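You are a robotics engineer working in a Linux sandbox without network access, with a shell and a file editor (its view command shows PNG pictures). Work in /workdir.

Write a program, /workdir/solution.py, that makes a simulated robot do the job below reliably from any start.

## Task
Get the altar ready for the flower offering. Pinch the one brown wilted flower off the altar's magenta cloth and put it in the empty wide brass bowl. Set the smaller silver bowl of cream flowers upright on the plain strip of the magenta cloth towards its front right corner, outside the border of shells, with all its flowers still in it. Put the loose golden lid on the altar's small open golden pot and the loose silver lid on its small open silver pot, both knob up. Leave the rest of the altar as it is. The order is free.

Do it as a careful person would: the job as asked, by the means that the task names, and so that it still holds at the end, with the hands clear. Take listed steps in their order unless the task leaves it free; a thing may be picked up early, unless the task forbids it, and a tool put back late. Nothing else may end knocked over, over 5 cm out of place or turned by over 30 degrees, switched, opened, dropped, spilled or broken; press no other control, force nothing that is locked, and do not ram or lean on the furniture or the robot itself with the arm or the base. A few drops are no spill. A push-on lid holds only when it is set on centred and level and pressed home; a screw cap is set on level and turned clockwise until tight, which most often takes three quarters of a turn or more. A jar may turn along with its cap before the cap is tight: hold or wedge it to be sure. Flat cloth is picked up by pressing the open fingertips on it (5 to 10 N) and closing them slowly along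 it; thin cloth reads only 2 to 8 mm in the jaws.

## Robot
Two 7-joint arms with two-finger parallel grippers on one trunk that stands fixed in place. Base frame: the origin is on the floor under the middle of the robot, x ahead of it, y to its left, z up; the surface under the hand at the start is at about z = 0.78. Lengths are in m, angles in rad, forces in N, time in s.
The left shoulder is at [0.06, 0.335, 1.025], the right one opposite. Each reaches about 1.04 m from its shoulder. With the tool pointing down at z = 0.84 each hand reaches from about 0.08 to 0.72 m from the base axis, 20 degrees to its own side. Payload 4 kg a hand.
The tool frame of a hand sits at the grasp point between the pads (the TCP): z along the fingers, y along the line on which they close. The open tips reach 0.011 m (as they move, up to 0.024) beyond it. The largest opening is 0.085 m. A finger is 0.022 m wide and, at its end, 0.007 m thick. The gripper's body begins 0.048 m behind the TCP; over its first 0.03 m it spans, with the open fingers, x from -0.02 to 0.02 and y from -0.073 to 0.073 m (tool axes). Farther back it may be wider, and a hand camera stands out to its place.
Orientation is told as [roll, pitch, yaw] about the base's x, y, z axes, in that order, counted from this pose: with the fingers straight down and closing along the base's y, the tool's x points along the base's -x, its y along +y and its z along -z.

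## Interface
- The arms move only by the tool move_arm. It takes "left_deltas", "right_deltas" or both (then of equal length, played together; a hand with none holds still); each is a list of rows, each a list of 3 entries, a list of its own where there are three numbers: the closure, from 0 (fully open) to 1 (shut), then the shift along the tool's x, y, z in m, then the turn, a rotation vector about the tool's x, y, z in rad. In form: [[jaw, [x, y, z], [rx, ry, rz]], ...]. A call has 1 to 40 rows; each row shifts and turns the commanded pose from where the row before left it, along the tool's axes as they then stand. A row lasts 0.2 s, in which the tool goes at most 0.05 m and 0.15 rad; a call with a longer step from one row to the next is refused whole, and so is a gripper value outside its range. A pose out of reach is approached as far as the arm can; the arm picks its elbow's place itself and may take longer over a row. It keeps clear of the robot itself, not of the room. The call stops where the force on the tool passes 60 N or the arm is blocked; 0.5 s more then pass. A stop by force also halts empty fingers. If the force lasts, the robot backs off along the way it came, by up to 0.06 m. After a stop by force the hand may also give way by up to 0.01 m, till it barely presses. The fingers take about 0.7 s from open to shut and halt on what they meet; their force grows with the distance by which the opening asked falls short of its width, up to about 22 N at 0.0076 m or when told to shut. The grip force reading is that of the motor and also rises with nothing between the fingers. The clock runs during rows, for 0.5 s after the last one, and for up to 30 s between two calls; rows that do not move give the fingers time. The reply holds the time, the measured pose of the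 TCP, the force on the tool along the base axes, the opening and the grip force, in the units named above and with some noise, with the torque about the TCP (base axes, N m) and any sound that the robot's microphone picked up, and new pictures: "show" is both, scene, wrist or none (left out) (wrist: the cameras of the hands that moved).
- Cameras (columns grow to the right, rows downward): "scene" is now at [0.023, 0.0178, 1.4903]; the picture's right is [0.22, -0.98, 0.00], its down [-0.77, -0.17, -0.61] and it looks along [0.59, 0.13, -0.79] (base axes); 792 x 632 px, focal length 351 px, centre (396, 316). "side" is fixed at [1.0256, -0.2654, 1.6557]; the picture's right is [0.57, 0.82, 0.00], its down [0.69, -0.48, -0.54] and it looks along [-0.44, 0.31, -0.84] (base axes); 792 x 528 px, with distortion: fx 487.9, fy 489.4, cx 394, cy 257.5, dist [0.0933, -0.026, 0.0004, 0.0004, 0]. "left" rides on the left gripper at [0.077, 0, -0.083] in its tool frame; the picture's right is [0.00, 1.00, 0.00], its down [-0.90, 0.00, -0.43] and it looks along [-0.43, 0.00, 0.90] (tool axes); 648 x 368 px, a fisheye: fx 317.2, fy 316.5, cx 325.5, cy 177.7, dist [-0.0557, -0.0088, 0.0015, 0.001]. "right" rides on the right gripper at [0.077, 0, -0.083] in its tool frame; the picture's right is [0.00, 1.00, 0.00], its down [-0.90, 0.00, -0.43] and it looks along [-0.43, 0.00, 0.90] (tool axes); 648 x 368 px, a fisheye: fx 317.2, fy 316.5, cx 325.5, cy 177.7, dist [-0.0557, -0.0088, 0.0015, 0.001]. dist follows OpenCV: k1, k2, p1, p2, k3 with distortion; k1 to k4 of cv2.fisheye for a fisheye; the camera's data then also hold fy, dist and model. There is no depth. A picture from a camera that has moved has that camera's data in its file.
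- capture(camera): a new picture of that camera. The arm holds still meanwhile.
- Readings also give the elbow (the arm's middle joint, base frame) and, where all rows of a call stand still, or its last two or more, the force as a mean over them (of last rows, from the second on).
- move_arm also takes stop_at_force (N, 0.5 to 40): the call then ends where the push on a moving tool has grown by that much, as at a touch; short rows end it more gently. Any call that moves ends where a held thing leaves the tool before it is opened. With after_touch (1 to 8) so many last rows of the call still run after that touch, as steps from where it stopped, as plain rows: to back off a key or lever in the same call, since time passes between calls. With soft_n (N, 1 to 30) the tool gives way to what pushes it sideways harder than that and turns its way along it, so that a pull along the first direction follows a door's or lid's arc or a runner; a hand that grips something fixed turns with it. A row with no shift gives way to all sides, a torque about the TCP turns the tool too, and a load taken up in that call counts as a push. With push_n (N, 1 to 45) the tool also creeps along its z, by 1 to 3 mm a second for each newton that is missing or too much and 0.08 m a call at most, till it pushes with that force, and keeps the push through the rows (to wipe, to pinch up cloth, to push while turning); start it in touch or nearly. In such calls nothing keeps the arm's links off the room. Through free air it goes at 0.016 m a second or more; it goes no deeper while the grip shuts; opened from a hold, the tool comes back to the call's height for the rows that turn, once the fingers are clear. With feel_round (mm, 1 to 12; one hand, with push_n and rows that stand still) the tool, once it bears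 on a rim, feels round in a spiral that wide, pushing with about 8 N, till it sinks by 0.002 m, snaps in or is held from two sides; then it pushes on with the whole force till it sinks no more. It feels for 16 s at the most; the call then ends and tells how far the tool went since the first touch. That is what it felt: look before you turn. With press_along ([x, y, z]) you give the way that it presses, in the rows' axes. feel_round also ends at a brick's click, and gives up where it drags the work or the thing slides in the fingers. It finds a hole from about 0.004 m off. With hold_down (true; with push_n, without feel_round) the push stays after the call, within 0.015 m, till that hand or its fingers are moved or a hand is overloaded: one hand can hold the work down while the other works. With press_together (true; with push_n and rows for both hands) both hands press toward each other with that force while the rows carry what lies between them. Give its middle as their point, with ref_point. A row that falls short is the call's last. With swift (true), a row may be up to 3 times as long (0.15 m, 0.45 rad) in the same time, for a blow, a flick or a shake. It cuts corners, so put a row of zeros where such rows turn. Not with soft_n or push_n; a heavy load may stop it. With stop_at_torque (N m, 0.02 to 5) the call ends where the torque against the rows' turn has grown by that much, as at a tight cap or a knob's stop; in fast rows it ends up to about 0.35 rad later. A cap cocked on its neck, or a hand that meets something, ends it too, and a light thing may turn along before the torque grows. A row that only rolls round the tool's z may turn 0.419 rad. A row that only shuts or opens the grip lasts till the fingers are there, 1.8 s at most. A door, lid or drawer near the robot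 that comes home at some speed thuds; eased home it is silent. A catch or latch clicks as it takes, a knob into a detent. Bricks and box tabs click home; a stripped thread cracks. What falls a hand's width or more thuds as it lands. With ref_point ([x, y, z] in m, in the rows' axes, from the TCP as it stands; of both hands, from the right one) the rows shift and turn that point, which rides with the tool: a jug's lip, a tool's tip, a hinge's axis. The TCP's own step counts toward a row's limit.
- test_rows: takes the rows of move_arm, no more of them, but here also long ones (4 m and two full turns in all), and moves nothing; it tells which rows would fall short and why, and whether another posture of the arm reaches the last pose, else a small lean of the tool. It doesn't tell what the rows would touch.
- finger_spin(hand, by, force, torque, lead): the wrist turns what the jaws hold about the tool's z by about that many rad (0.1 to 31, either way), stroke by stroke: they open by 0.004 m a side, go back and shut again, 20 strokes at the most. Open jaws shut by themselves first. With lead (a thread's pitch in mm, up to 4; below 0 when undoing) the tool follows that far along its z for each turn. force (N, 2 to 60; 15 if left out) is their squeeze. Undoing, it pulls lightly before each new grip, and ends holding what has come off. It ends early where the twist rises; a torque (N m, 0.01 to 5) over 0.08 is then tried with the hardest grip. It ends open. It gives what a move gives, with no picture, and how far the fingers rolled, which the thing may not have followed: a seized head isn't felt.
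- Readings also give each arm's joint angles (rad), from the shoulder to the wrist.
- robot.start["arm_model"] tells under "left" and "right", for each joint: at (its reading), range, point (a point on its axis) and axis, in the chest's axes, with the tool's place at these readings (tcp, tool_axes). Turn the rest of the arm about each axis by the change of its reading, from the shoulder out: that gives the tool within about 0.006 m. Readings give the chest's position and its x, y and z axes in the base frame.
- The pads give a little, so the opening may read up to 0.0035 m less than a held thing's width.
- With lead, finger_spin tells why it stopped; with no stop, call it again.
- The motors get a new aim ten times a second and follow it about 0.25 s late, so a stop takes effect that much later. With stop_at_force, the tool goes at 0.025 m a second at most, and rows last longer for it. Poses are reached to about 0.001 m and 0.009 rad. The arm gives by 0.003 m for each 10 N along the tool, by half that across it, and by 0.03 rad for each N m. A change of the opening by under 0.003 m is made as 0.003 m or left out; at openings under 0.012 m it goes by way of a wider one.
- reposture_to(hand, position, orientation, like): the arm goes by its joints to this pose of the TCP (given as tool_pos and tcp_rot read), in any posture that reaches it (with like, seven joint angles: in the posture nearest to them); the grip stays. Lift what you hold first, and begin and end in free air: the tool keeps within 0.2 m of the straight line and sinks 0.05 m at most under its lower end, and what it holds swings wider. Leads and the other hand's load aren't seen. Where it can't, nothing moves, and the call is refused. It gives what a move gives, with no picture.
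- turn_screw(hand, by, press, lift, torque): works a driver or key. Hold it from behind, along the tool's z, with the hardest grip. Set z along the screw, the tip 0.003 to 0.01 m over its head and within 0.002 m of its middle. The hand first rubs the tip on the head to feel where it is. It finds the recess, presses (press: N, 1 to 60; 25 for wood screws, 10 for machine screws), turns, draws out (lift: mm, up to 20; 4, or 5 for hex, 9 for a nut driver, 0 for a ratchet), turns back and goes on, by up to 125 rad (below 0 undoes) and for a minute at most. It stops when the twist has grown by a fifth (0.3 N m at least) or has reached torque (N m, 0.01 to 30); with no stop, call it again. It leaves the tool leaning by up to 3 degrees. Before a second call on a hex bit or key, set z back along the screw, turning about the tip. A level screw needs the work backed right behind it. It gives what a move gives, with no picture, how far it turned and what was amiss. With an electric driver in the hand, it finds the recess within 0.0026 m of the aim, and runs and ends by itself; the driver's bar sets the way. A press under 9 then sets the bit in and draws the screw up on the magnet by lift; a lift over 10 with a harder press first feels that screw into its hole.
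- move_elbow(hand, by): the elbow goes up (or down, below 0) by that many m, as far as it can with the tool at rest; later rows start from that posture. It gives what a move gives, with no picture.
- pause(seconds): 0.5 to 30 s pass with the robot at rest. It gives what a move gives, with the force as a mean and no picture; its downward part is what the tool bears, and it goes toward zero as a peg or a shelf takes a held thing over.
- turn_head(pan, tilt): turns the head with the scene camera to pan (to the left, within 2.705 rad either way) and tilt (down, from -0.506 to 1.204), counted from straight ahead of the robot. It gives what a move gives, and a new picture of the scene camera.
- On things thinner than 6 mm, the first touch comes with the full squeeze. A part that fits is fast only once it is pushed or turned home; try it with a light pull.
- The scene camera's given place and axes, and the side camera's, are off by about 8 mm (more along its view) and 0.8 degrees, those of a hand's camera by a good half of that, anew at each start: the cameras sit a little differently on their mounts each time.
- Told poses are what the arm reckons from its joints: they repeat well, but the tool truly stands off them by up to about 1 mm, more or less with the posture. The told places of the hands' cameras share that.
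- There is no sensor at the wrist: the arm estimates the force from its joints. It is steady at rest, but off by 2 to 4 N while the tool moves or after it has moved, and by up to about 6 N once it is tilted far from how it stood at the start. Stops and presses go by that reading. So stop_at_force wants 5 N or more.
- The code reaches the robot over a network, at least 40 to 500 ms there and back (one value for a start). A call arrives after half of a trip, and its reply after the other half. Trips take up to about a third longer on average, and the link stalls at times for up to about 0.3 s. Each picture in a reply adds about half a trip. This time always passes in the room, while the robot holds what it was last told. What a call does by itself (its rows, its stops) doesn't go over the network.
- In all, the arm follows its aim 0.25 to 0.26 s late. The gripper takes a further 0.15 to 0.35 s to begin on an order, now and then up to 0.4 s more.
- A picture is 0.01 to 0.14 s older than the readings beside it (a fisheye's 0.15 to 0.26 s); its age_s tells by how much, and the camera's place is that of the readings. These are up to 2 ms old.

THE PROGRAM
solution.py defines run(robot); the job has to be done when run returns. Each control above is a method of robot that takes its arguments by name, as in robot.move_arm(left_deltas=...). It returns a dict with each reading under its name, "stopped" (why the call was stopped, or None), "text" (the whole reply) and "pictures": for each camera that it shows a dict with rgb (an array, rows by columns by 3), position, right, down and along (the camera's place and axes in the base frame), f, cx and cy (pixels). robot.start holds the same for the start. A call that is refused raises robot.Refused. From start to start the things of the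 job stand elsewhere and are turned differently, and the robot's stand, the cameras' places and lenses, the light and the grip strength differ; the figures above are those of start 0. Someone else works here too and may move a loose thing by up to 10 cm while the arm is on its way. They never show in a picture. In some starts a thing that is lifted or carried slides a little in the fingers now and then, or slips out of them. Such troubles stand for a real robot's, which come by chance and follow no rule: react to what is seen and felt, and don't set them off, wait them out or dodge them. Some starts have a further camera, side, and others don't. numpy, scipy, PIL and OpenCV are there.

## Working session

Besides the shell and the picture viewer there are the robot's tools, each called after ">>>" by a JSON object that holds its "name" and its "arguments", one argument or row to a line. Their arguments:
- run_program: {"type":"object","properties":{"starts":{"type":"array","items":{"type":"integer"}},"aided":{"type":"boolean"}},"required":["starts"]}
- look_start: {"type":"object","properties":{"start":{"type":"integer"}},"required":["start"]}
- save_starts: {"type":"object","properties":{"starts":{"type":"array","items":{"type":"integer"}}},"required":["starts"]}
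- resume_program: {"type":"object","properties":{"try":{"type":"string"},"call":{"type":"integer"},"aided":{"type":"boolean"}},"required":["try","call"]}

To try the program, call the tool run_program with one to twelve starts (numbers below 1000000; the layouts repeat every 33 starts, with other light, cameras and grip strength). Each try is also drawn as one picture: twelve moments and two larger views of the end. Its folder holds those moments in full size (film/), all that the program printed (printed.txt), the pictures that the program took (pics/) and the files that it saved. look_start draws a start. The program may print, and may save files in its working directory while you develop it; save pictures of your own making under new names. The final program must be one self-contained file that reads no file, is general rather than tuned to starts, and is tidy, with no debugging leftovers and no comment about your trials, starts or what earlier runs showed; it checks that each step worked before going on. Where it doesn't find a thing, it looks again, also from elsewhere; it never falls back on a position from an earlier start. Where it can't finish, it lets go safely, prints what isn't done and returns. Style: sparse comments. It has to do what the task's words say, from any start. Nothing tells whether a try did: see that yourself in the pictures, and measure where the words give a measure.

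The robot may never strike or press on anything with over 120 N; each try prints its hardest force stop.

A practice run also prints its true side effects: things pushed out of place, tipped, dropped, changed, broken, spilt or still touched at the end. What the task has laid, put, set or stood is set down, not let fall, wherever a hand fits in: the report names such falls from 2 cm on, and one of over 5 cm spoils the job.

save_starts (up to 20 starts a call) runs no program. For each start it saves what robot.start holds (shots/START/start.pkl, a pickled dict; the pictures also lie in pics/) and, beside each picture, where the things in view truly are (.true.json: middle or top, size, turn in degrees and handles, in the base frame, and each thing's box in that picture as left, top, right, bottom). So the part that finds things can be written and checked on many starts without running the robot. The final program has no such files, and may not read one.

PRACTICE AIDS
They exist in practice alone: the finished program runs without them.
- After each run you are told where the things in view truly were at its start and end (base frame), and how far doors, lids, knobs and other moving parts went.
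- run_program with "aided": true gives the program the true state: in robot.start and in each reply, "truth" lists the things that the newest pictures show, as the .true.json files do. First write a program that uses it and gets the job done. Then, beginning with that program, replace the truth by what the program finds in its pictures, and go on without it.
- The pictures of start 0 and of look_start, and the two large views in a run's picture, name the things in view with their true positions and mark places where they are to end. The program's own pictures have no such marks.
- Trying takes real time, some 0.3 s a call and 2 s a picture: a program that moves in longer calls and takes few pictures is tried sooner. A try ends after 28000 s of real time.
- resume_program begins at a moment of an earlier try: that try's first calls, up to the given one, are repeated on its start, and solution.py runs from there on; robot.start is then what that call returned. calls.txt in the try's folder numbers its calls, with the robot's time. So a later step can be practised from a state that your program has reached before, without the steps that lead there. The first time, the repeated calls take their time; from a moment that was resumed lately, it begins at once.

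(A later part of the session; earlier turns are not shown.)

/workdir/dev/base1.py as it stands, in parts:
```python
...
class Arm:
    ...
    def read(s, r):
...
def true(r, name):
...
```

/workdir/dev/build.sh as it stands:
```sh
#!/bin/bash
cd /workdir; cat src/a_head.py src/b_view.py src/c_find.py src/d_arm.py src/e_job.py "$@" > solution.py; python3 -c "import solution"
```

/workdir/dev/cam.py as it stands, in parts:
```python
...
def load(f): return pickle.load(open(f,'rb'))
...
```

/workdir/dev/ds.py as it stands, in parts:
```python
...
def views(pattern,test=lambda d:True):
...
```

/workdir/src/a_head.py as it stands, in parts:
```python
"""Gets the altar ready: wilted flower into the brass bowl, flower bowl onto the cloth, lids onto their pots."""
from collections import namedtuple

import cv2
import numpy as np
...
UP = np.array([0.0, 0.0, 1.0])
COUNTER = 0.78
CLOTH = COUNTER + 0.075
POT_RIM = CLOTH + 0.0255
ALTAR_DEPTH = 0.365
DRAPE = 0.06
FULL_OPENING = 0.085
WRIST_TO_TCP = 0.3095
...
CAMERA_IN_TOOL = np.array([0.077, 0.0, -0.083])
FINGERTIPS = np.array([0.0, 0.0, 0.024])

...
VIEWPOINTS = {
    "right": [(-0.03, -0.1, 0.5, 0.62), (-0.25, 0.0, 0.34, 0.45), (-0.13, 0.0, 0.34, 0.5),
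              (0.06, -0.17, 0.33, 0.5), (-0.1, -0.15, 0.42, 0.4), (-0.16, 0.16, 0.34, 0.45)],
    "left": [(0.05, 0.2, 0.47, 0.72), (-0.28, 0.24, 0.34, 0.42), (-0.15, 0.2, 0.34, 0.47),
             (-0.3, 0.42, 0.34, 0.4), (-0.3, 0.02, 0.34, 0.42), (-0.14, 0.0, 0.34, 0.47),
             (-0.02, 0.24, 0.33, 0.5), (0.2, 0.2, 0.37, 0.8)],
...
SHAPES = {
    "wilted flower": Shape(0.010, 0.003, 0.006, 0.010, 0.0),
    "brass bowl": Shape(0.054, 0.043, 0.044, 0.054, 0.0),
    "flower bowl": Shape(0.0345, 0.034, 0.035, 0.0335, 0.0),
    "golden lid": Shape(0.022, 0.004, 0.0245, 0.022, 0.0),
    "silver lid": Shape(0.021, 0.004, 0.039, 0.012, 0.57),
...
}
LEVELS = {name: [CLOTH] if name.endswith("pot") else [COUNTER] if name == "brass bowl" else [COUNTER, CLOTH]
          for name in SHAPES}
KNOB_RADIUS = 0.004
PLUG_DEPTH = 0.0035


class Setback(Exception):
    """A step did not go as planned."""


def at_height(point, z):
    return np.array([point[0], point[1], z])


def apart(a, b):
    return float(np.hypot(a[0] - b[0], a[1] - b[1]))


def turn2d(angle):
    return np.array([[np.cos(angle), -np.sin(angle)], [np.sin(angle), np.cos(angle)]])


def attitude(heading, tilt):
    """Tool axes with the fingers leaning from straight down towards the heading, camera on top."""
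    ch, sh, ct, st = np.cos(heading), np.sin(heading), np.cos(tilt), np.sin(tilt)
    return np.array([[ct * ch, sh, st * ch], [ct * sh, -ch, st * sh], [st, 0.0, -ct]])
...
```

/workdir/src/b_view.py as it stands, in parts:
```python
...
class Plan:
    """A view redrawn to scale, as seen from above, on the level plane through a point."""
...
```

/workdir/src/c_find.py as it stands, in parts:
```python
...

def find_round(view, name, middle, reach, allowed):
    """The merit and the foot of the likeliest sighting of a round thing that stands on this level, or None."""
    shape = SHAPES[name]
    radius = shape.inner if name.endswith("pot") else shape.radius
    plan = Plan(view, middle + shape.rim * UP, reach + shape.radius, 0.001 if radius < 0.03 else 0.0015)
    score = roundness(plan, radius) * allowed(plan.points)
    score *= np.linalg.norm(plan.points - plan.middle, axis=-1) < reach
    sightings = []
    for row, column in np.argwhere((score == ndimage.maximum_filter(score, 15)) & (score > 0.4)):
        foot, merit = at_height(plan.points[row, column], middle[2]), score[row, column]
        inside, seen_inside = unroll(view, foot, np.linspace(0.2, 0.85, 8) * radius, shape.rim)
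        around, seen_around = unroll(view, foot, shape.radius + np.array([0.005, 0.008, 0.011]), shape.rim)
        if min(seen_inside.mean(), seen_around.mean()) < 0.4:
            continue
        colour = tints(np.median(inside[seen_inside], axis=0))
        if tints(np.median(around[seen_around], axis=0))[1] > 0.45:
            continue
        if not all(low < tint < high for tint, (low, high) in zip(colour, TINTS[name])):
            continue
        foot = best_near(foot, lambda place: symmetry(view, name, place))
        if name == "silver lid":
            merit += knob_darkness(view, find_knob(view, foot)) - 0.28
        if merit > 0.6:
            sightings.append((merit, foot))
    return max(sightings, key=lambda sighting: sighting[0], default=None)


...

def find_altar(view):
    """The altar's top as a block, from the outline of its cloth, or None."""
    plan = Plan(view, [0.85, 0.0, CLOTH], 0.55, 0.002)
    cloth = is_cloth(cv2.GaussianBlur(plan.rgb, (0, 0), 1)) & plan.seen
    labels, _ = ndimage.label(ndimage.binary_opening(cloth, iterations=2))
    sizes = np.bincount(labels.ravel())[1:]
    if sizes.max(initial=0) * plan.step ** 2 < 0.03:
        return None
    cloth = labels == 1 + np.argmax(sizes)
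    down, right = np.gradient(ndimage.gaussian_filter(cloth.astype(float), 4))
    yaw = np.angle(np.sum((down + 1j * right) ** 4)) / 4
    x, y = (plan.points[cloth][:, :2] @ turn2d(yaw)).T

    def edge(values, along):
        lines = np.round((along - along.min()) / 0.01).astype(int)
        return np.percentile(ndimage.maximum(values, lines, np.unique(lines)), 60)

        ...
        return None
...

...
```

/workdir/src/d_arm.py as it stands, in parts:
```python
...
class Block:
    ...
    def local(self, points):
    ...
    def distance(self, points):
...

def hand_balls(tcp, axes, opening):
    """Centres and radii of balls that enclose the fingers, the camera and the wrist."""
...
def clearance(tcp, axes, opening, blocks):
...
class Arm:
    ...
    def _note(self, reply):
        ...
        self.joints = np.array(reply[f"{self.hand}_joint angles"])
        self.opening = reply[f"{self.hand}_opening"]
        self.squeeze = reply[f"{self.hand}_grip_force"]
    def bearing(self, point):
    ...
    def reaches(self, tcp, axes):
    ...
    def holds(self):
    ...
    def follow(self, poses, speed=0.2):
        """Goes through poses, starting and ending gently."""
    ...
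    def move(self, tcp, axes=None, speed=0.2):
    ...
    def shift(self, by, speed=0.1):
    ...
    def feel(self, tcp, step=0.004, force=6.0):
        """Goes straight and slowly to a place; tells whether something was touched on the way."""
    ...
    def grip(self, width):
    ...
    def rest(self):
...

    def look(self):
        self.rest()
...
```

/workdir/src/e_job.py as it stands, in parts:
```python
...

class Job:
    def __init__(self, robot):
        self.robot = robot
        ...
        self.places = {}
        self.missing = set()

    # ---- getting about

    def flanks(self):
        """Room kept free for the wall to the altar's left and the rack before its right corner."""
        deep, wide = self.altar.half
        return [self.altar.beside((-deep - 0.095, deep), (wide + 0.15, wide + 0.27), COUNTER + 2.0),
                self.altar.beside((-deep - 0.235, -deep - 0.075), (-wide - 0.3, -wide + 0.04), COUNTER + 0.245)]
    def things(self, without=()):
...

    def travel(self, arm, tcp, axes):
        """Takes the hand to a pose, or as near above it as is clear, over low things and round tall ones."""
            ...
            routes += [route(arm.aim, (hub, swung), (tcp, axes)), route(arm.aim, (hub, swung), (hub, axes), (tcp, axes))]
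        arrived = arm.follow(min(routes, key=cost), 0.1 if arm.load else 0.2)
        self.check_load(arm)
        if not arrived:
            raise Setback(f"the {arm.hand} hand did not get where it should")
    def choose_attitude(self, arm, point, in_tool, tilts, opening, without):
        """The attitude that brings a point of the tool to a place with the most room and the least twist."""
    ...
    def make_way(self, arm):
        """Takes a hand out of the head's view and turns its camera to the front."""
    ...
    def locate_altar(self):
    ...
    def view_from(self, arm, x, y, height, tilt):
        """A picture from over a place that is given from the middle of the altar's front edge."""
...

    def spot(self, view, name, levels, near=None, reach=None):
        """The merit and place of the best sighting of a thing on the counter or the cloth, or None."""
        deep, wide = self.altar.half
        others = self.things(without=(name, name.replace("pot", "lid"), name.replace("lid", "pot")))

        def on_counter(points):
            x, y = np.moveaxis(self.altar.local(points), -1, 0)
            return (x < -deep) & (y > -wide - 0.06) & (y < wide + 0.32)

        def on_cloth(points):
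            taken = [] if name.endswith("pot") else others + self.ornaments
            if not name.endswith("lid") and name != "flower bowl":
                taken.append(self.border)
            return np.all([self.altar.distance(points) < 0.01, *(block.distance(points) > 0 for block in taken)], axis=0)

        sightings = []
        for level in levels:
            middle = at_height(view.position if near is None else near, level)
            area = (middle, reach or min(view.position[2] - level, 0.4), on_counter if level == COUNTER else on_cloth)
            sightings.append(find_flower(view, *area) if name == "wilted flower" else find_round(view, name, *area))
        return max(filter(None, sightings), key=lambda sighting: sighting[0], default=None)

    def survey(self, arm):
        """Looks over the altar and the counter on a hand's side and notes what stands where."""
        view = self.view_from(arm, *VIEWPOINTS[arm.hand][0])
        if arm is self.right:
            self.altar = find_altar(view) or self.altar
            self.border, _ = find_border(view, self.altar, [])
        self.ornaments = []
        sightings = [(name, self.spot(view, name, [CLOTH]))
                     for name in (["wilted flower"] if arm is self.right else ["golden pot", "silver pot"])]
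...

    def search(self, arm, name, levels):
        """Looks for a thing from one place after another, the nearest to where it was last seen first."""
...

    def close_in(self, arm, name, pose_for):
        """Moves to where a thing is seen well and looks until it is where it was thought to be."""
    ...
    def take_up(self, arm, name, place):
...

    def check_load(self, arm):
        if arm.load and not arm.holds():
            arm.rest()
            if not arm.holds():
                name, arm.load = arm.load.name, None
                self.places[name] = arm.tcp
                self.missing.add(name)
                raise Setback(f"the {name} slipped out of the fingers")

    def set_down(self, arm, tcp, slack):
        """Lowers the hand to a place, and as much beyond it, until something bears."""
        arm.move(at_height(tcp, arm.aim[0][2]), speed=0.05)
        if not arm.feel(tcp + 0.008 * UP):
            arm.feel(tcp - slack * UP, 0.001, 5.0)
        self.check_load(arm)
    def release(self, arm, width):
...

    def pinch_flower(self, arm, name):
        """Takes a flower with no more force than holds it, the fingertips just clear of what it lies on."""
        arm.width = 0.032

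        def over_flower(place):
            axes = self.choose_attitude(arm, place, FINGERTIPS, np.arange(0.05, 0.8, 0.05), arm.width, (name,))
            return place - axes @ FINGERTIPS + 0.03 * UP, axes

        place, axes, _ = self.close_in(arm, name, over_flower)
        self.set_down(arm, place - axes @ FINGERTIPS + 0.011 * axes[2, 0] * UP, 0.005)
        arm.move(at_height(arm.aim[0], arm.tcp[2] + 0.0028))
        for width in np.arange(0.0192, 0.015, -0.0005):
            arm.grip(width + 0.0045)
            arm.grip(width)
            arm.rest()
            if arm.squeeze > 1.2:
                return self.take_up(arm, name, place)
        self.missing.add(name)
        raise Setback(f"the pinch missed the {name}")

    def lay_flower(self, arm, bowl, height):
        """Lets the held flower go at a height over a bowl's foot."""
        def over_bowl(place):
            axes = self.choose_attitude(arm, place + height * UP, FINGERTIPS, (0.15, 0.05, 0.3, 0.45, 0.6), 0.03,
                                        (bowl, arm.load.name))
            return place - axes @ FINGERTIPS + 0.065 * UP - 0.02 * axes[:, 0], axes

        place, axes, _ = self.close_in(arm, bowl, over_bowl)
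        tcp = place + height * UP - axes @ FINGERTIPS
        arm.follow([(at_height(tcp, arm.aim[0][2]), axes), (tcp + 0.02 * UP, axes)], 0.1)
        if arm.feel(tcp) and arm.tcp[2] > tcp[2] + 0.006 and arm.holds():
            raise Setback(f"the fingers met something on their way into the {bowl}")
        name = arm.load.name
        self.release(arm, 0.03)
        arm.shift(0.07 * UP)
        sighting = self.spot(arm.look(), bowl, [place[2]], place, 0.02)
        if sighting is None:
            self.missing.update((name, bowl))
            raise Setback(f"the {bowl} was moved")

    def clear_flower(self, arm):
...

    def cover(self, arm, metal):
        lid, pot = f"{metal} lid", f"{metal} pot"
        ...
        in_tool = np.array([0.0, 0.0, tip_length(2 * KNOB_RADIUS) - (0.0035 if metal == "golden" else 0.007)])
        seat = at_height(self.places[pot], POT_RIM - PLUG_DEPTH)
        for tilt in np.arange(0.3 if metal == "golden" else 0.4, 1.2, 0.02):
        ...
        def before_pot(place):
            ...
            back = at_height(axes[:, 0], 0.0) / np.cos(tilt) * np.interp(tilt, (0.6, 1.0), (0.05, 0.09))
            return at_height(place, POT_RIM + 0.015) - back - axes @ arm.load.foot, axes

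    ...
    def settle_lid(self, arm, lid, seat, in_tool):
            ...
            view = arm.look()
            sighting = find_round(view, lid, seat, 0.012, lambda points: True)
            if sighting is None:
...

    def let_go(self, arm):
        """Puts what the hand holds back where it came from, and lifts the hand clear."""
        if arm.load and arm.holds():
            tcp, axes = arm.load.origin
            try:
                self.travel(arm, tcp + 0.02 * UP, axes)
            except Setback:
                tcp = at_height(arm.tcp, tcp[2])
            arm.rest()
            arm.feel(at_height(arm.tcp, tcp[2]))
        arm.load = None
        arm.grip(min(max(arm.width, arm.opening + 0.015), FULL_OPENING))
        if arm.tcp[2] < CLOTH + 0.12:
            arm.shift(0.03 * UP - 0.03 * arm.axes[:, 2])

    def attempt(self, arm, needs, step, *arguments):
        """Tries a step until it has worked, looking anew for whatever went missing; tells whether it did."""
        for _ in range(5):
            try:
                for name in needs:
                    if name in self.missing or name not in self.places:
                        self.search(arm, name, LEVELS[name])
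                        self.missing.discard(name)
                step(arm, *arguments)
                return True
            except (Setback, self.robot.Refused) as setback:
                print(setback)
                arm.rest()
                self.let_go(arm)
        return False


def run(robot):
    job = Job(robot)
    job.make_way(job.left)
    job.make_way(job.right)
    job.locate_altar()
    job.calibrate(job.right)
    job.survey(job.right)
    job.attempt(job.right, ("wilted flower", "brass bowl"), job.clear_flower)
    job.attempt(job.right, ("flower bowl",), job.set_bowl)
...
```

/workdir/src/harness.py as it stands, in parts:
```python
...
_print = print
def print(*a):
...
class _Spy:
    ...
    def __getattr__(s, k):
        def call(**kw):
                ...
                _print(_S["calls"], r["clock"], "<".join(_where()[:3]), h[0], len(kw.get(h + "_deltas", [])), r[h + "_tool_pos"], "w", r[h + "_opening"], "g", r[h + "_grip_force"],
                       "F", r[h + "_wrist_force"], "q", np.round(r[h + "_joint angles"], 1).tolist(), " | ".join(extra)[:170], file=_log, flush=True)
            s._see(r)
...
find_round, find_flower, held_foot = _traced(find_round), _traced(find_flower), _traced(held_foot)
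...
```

```bash
cd /workdir && cp -r src /tmp/src_v1 && python3 - <<'EOF'
import re
def sub(f,a,b):
    s=open(f).read(); assert s.count(a)==1,(f,a,s.count(a)); open(f,'w').write(s.replace(a,b))
def cut(f,a,b,new):
    s=open(f).read(); i=s.index(a); j=s.index(b,i) if b else len(s); open(f,'w').write(s[:i]+new+s[j:])
A,C,D,E='src/a_head.py','src/c_find.py','src/d_arm.py','src/e_job.py'
sub(A,"POT_RIM = CLOTH + 0.0255\n","SEAT = CLOTH + 0.022\n")
sub(A,"FINGERTIPS = np.array([0.0, 0.0, 0.024])","FINGERTIPS = np.array([-0.005, 0.0, 0.024])")
cut(A,"LEVELS = {","def at_height",'''LEVELS = {
    "wilted flower": (COUNTER, CLOTH),
    "brass bowl": (COUNTER,),
    "flower bowl": (COUNTER, CLOTH),
    "golden lid": (COUNTER, CLOTH, SEAT),
    "silver lid": (COUNTER, CLOTH, SEAT),
    "golden pot": (CLOTH,),
    "silver pot": (CLOTH,),
}
KNOB_RADIUS = 0.004


class Setback(Exception):
    """A step did not go as planned."""


class Slip(Setback):
    """A hand has lost its load."""


class Impasse(Setback):
    """Trying again would not help."""


''')
sub(C,"def find_round(view, name, middle, reach, allowed):","def find_round(view, name, middle, reach, allowed, least=0.6):")
sub(C,"(score > 0.4)","(score > least - 0.2)")
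sub(C,"if merit > 0.6:","if merit > least:")
sub(C,"def find_altar(view):",'''def petals(view, middle, reach):
    """How plainly anything near a place shows a flower's six petals."""
    shades = np.log(Plan(view, middle, reach + 0.008, 0.0005).rgb + 20)
    shades = np.dstack([shades, 2 * (shades[..., 0] - shades[..., 2])])
    around = np.arange(-16, 17) + 1j * np.arange(-16, 17)[:, None]
    ring = (np.abs(around) >= 10) & (np.abs(around) <= 16)
    star = 2 * ring * np.exp(6j * np.angle(around)) / ring.sum()
    return float(np.linalg.norm(fftconvolve(shades, star[..., None], "valid", axes=(0, 1)), axis=-1).max())


def find_altar(view):''')
sub(D,'''        self.opening = reply''','''        self.elbow = np.array(reply[f"{self.hand}_elbow"])
        self.opening = reply''')
sub(D,'''    def look(self):''','''    def steady_squeeze(self):
        readings = []
        for _ in range(3):
            self.rest()
            readings.append(self.squeeze)
        return float(np.mean(readings))

    def hover(self, height):
        """Brings the TCP to a height more closely than one move does."""
        for _ in range(5):
            if abs(height - self.tcp[2]) > 0.0004:
                self.shift((height - self.tcp[2]) * UP)

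    def mind_elbow(self):
        """Raises the elbow again if it has swung in towards the head."""
        heading = self.bearing(self.tcp - WRIST_TO_TCP * self.axes[:, 2])
        if self.side * ((self.elbow - self.shoulder)[:2] @ turn2d(heading))[1] < -0.13:
            self._note(self.robot.move_elbow(hand=self.hand, by=0.2))

    def look(self):''')

sub(E,"def travel(self, arm, tcp, axes):","def travel(self, arm, tcp, axes, speed=None):")
sub(E,'''0.1 if arm.load else 0.2)
        self.check_load(arm)
''','''speed or (0.1 if arm.load else 0.2))
        self.check_load(arm)
        if arm.load is None:
            arm.mind_elbow()
''')
cut(E,"    def spot(self","    def survey",'''    def spot(self, view, name, levels, near=None, reach=None):
        """The merit and place of the best sighting of a thing on these levels, or None."""
        deep, wide = self.altar.half
        pot = name.replace("lid", "pot")
        others = self.things(without=(name, name.replace("pot", "lid"), pot))

        def on_counter(points):
            x, y = np.moveaxis(self.altar.local(points), -1, 0)
            taken = others if name == "wilted flower" else []
            return (x < -deep) & (y > -wide - 0.06) & (y < wide + 0.32) & outside(points, taken)

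        def on_cloth(points):
            taken = [] if name.endswith("pot") else others + self.ornaments
            if name.endswith(("pot", "flower")):
                taken.append(self.border)
            return (self.altar.distance(points) < 0.01) & outside(points, taken)

        sightings = []
        for level in levels:
            middle = at_height(view.position if near is None else near, level)
            area = (middle, reach or min(view.position[2] - level, 0.4), on_counter if level == COUNTER else on_cloth)
            if name == "wilted flower":
                sightings.append(find_flower(view, *area))
            elif level != SEAT:
                sightings.append(find_round(view, name, *area))
            elif pot in self.places:
                sightings.append(find_round(view, name, at_height(self.places[pot], SEAT), 0.014, lambda _: True, 0.36))
        return max(filter(None, sightings), key=lambda sighting: sighting[0], default=None)

''')
cut(E,"    def search(self","    def close_in",'''    def search(self, arm, name):
        """Looks for a thing from one place after another, the nearest to where it was last seen first."""
        last = self.altar.local(self.places.pop(name, arm.tcp)) + [self.altar.half[0], 0.0]
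        viewpoints = np.array(sorted(VIEWPOINTS[arm.hand], key=lambda viewpoint: apart(viewpoint, last)))
        for aside in ([0.0, 0.0, 0.0, 0.0], [-0.04, -0.03 * arm.side, -0.02, 0.05]):
            best = None
            for viewpoint in viewpoints + aside:
                sighting = self.spot(self.view_from(arm, *viewpoint), name, LEVELS[name])
                if sighting and (sighting[0] > 0.8 or best and apart(sighting[1], best[1]) < 0.01):
                    best = sighting
                    break
                best = max(filter(None, (best, sighting)), key=lambda sighting: sighting[0], default=None)
            if best:
                self.places[name] = best[1]
                self.missing.discard(name)
                return
        raise Impasse(f"the {name} is nowhere to be seen")

''')
cut(E,"    def check_load","    def set_down",'''    def check_load(self, arm):
        """Makes sure that the hand still has its load; a flower may be held too lightly to be felt."""
        if arm.load is None or arm.holds():
            return
        name, view = arm.load.name, arm.look()
        place = arm.tcp + arm.axes @ arm.load.foot
        if arm.holds() or name == "wilted flower" and petals(view, place + SHAPES[name].rim * UP, 0.004) > 0.4:
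            return
        arm.load = None
        self.places[name] = place
        self.missing.add(name)
        raise Slip(f"the {name} slipped out of the fingers")

''')
cut(E,"    def pinch_flower","    def cover",'''    def pinch_flower(self, arm, name):
        """Takes a flower with no more force than holds it, the fingertips just clear of what it lies on."""
        arm.width = 0.032

        def over_flower(place):
            axes = self.choose_attitude(arm, place, FINGERTIPS, np.arange(0.05, 0.8, 0.05), arm.width, (name,))
            return place - axes @ FINGERTIPS + 0.03 * UP, axes

        place, axes, _ = self.close_in(arm, name, over_flower)
        tcp = place - axes @ FINGERTIPS + 0.006 * axes[2, 0] * UP
        self.set_down(arm, tcp, 0.005)
        if arm.tcp[2] > tcp[2] + 0.003:
            raise Setback(f"the fingers met something on their way to the {name}")
        height = arm.tcp[2] + 0.0021
        arm.move(at_height(arm.aim[0], height))
        # The jaws make no small steps, so each slightly tighter pinch starts from a wider opening.
        for width in 0.0222 - np.geomspace(0.002, 0.009, 18):
            arm.grip(width + 0.0035)
            arm.hover(height)
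            arm.grip(width)
            if arm.steady_squeeze() > 0.4:
                self.take_up(arm, name, place)
                arm.shift(0.003 * UP)
                if arm.steady_squeeze() > 0.3:
                    return
                arm.load = None
        self.missing.add(name)
        raise Setback(f"the pinch missed the {name}")

    def clear_flower(self, arm):
        flower, bowl, floor = "wilted flower", "brass bowl", 0.009 * UP

        def over_bowl(place):
            tilts = (0.15, 0.05, 0.3, 0.45, 0.6)
            axes = self.choose_attitude(arm, place + floor, FINGERTIPS, tilts, 0.03, (bowl, flower))
            return place - axes @ FINGERTIPS + 0.062 * UP - 0.02 * axes[:, 0], axes

        self.pinch_flower(arm, flower)
        try:
            place, axes, _ = self.close_in(arm, bowl, over_bowl)
            tcp = place + floor - axes @ FINGERTIPS
            arm.follow([(at_height(tcp, arm.aim[0][2]), axes), (tcp + 0.02 * UP, axes)], 0.1)
            if arm.feel(tcp) and arm.tcp[2] > tcp[2] + 0.006:
                self.check_load(arm)
                raise Setback("the fingers met something on their way into the brass bowl")
            self.release(arm, 0.03)
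        except Slip as slip:
            print(slip)
        self.places.pop(flower + " ", None)
        place, _, view = self.close_in(arm, bowl, over_bowl)
        if petals(view, place + floor, 0.022) < 0.13:
            self.missing.add(flower)
            raise Setback("the wilted flower is not in the brass bowl")
        self.places[flower] = place

    def carry_aside(self, arm):
        """Takes the load low along the altar's front towards the plain strip, so that it need not cross the shells."""
        name, (tcp, axes) = arm.load.name, arm.aim
        foot = tcp + axes @ arm.load.foot
        strip = self.altar.local(self.border.place(*-self.border.half, 0.0))[1]
        way = self.altar.place(self.altar.local(foot)[0], strip, COUNTER) - foot
        steps = []
        for step in np.linspace(0.02 * UP, 0.02 * UP + way, 20):
            if not (outside(foot + step, self.things(without=(name,)), SHAPES[name].radius + 0.005)
                    and clearance(tcp + step, axes, arm.opening, [self.altar]) > 0
                    and clearance(tcp + step, axes, arm.opening, self.flanks()) > 0.015):
                break
            steps.append(step)
        if steps:
            arm.follow([(tcp + step, axes) for step in steps], 0.1)
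            self.check_load(arm)

    def set_bowl(self, arm):
        name = "flower bowl"
        grasp = (SHAPES[name].rim - 0.002) * UP
        front, right = self.altar.local(self.border.place(*-self.border.half, 0.0))
        goal = self.altar.place(front + 0.075, (right - self.altar.half[1]) / 2, CLOTH)
        if not outside(goal, self.things(without=(name,)), SHAPES[name].radius):
            raise Impasse("the place for the flower bowl is not free")
        tilt = next((tilt for tilt in np.arange(0.15, 1.0, 0.05)
                     if arm.reaches(goal + grasp + 0.04 * UP, attitude(arm.bearing(goal) + 0.3, tilt))), 1.0)
        arm.width = FULL_OPENING

        def over_bowl(place):
            axes = self.choose_attitude(arm, place + grasp, np.zeros(3), (tilt,), FULL_OPENING, (name,))
            return place + grasp - 0.05 * axes[:, 2], axes

        place, axes, _ = self.close_in(arm, name, over_bowl)
        arm.move(at_height(place, arm.aim[0][2]))
        if arm.feel(place + grasp):
            raise Setback("the fingers met something on their way round the flower bowl")
        arm.grip(0.06)
        if not (arm.holds() and arm.opening < 0.076):
            raise Setback("the grip missed the flower bowl")
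        self.take_up(arm, name, place)
        if place[2] < CLOTH:
            self.carry_aside(arm)
        axes = self.choose_attitude(arm, goal + grasp, np.zeros(3), (tilt,), FULL_OPENING, (name,))
        self.travel(arm, goal + grasp + 0.015 * UP, axes, 0.15)
        foot = held_foot(arm.look(), name, arm.load.foot)
        self.set_down(arm, goal - axes @ foot, 0.012)
        self.release(arm, FULL_OPENING)
        arm.shift(0.03 * UP - 0.03 * axes[:, 2])
        sighting = self.spot(arm.look(), name, [CLOTH], goal, 0.01)
        if sighting is None:
            self.missing.add(name)
            raise Setback("the flower bowl does not stand where it should")
        self.places[name] = sighting[1]

''')
sub(E,'''        self.places.pop(flower + " ", None)\n''','')
s=open(E).read()
s=s.replace("POT_RIM - PLUG_DEPTH","SEAT").replace("POT_RIM + 0.015","SEAT + 0.0185")
s=s.replace('''sighting = find_round(view, lid, seat, 0.012, lambda points: True)''','''sighting = self.spot(view, lid, [SEAT])''')
open(E,'w').write(s)
cut(E,"    def let_go",None,'''    def let_go(self, arm):
        """Puts what the hand holds back where it came from, and lifts the hand clear."""
        arm.rest()
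        if arm.load:
            tcp, axes = arm.load.origin
            try:
                self.travel(arm, tcp + 0.02 * UP, axes)
            except Setback as setback:
                print(setback)
        if arm.load:
            arm.rest()
            arm.feel(at_height(arm.tcp, arm.load.origin[0][2]))
            arm.load = None
        arm.grip(min(max(arm.width, arm.opening + 0.015), FULL_OPENING))
        if arm.tcp[2] < CLOTH + 0.12:
            arm.shift(0.03 * UP - 0.03 * arm.axes[:, 2])

    def attempt(self, arm, step, needs=()):
        """Tries a step until it has worked, looking anew for whatever went missing; tells whether it did."""
        for _ in range(6):
            try:
                for name in needs:
                    if name in self.missing or name not in self.places:
                        self.search(arm, name)
                step(arm)
                return True
            except (Setback, self.robot.Refused) as setback:
                print(setback)
                self.let_go(arm)
                if isinstance(setback, Impasse):
                    break
        return False

    def carry_out(self):
        self.make_way(self.left)
        self.make_way(self.right)
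        self.locate_altar()
        for arm in (self.right, self.left):
            ready = self.attempt(arm, self.calibrate) and self.attempt(arm, self.survey)
            for task in [task for task in self.undone if task.arm is arm and ready]:
                if self.attempt(arm, task.step, task.needs):
                    self.undone.remove(task)
            self.attempt(arm, self.park)
            if not ready:
                return


def run(robot):
    job = Job(robot)
    try:
        job.carry_out()
    except (Setback, robot.Refused) as setback:
        print(setback)
    for task in job.undone:
        print("Not done:", task.words)
    if not job.undone:
        print("The altar is ready.")
''')
sub(E,'''class Job:
''','''Task = namedtuple("Task", "words arm step needs")


class Job:
''')
sub(E,'''        self.missing = set()
''','''        self.missing = set()
        self.undone = [
            Task("the wilted flower into the brass bowl", self.right, self.clear_flower, ("wilted flower", "brass bowl")),
            Task("the flower bowl onto the cloth", self.right, self.set_bowl, ("flower bowl",)),
            Task("the silver lid onto its pot", self.left, partial(self.cover, "silver"), ("silver pot", "silver lid")),
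            Task("the golden lid onto its pot", self.left, partial(self.cover, "golden"), ("golden pot", "golden lid")),
        ]
''')
sub(E,"def cover(self, arm, metal):","def cover(self, metal, arm):")
sub(A,"from collections import namedtuple\n","from collections import namedtuple\nfrom functools import partial\n")
sub(D,"def hand_balls(",'''def outside(points, blocks, margin=0.0):
    return np.all([block.distance(points) > margin for block in blocks], axis=0)


def hand_balls(''')
EOF
cat >> src/harness.py <<'EOF'

_petals = petals
def petals(view, middle, reach):
    r = _petals(view, middle, reach)
    _print("     P", reach, round(r, 2), file=_log)
    return r
EOF
sed -i 's/"F", r\[h + "_wrist_force"\], "q"/"F", r[h + "_wrist_force"], "q"/' src/harness.py; dev/build.sh src/harness.py; cat > /tmp/f3.py <<'EOF'
exec(open('/workdir/dev/ds.py').read())
x=[]
for v in views('013_* 010_* 008_*', lambda d:d['hand']=='right' and 'survey' not in d['where'] and 'calibrate' not in d['where']):
    b=v.true.get('brass bowl'); t=v.true.get('wilted flower')
    if b and apart(b['centre'],v.tool[0])<.04 and v.tool[0][2]<.92: x.append((v.tag, t and t['centre'][2], round(petals(v,at_height(b['centre'],.789),.022),2)))
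print(x)
EOF
python3 /tmp/f3.py
```

```text
[('008s1v009', 0.851, 0.15), ('008s1v010', 0.787, 0.34), ('008s16v009', 0.851, 0.09), ('008s16v010', 0.787, 0.29), ('010s11v009', 0.852, 0.09), ('010s11v010', 0.787, 0.34), ('010s13v009', 0.854, 0.02), ('010s13v010', 0.787, 0.28), ('010s15v009', 0.853, 0.05), ('010s15v013', 0.787, 0.34), ('010s15v014', 0.787, 0.39), ('010s15v018', 0.787, 0.36), ('010s15v019', 0.787, 0.4), ('010s25v009', 0.852, 0.09), ('010s25v010', 0.787, 0.42), ('010s3v009', 0.857, 0.04), ('010s4v009', 0.852, 0.03), ('010s4v010', 0.787, 0.21), ('010s5v009', 0.852, 0.08), ('010s5v010', 0.787, 0.33), ('010s7v009', 0.853, 0.14), ('010s7v010', 0.787, 0.32), ('010s9v009', 0.851, 0.21), ('010s9v010', 0.787, 0.31), ('013s11v009', 0.843, 0.09), ('013s11v010', 0.787, 0.31), ('013s15v009', 0.842, 0.08), ('013s15v010', 0.787, 0.25), ('013s16v009', 0.842, 0.08), ('013s16v010', 0.787, 0.32), ('013s25v009', 0.843, 0.08), ('013s25v010', 0.787, 0.42), ('013s3v009', 0.842, 0.06), ('013s3v010', 0.787, 0.29)]
```

```bash
cd /workdir && cat > src/drop.py <<'EOF'


# ===== emulated drops (development only) =====
_PENDING = ["wilted flower"]
_play0 = Arm._play
_rng = np.random.default_rng()
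def _play_drop(self, poses, **options):
    if self.load and self.load.name in _PENDING and len(poses) > 10 and not options:
        _PENDING.remove(self.load.name)
        k = int(_rng.integers(2, min(len(poses) - 3, 34)))
        rows = []
        for i, (tcp, axes) in enumerate(poses[:k + 4]):
            rows.append([float(1 - (self.width if i < k else min(self.opening + 0.03, .085)) / FULL_OPENING), (self.aim[1].T @ (tcp - self.aim[0])).tolist(), Rotation.from_matrix(self.aim[1].T @ axes).as_rotvec().tolist()])
            self.aim = (tcp, axes)
        self._note(self.robot.move_arm(**{f"{self.hand}_deltas": rows}))
        print("(emulated drop)", self.load.name, np.round(poses[k + 1][0], 3))
        self.grip(self.width)
        return False
    return _play0(self, poses, **options)
Arm._play = _play_drop
EOF
dev/build.sh src/harness.py src/drop.py
```

```text
(no output)
```

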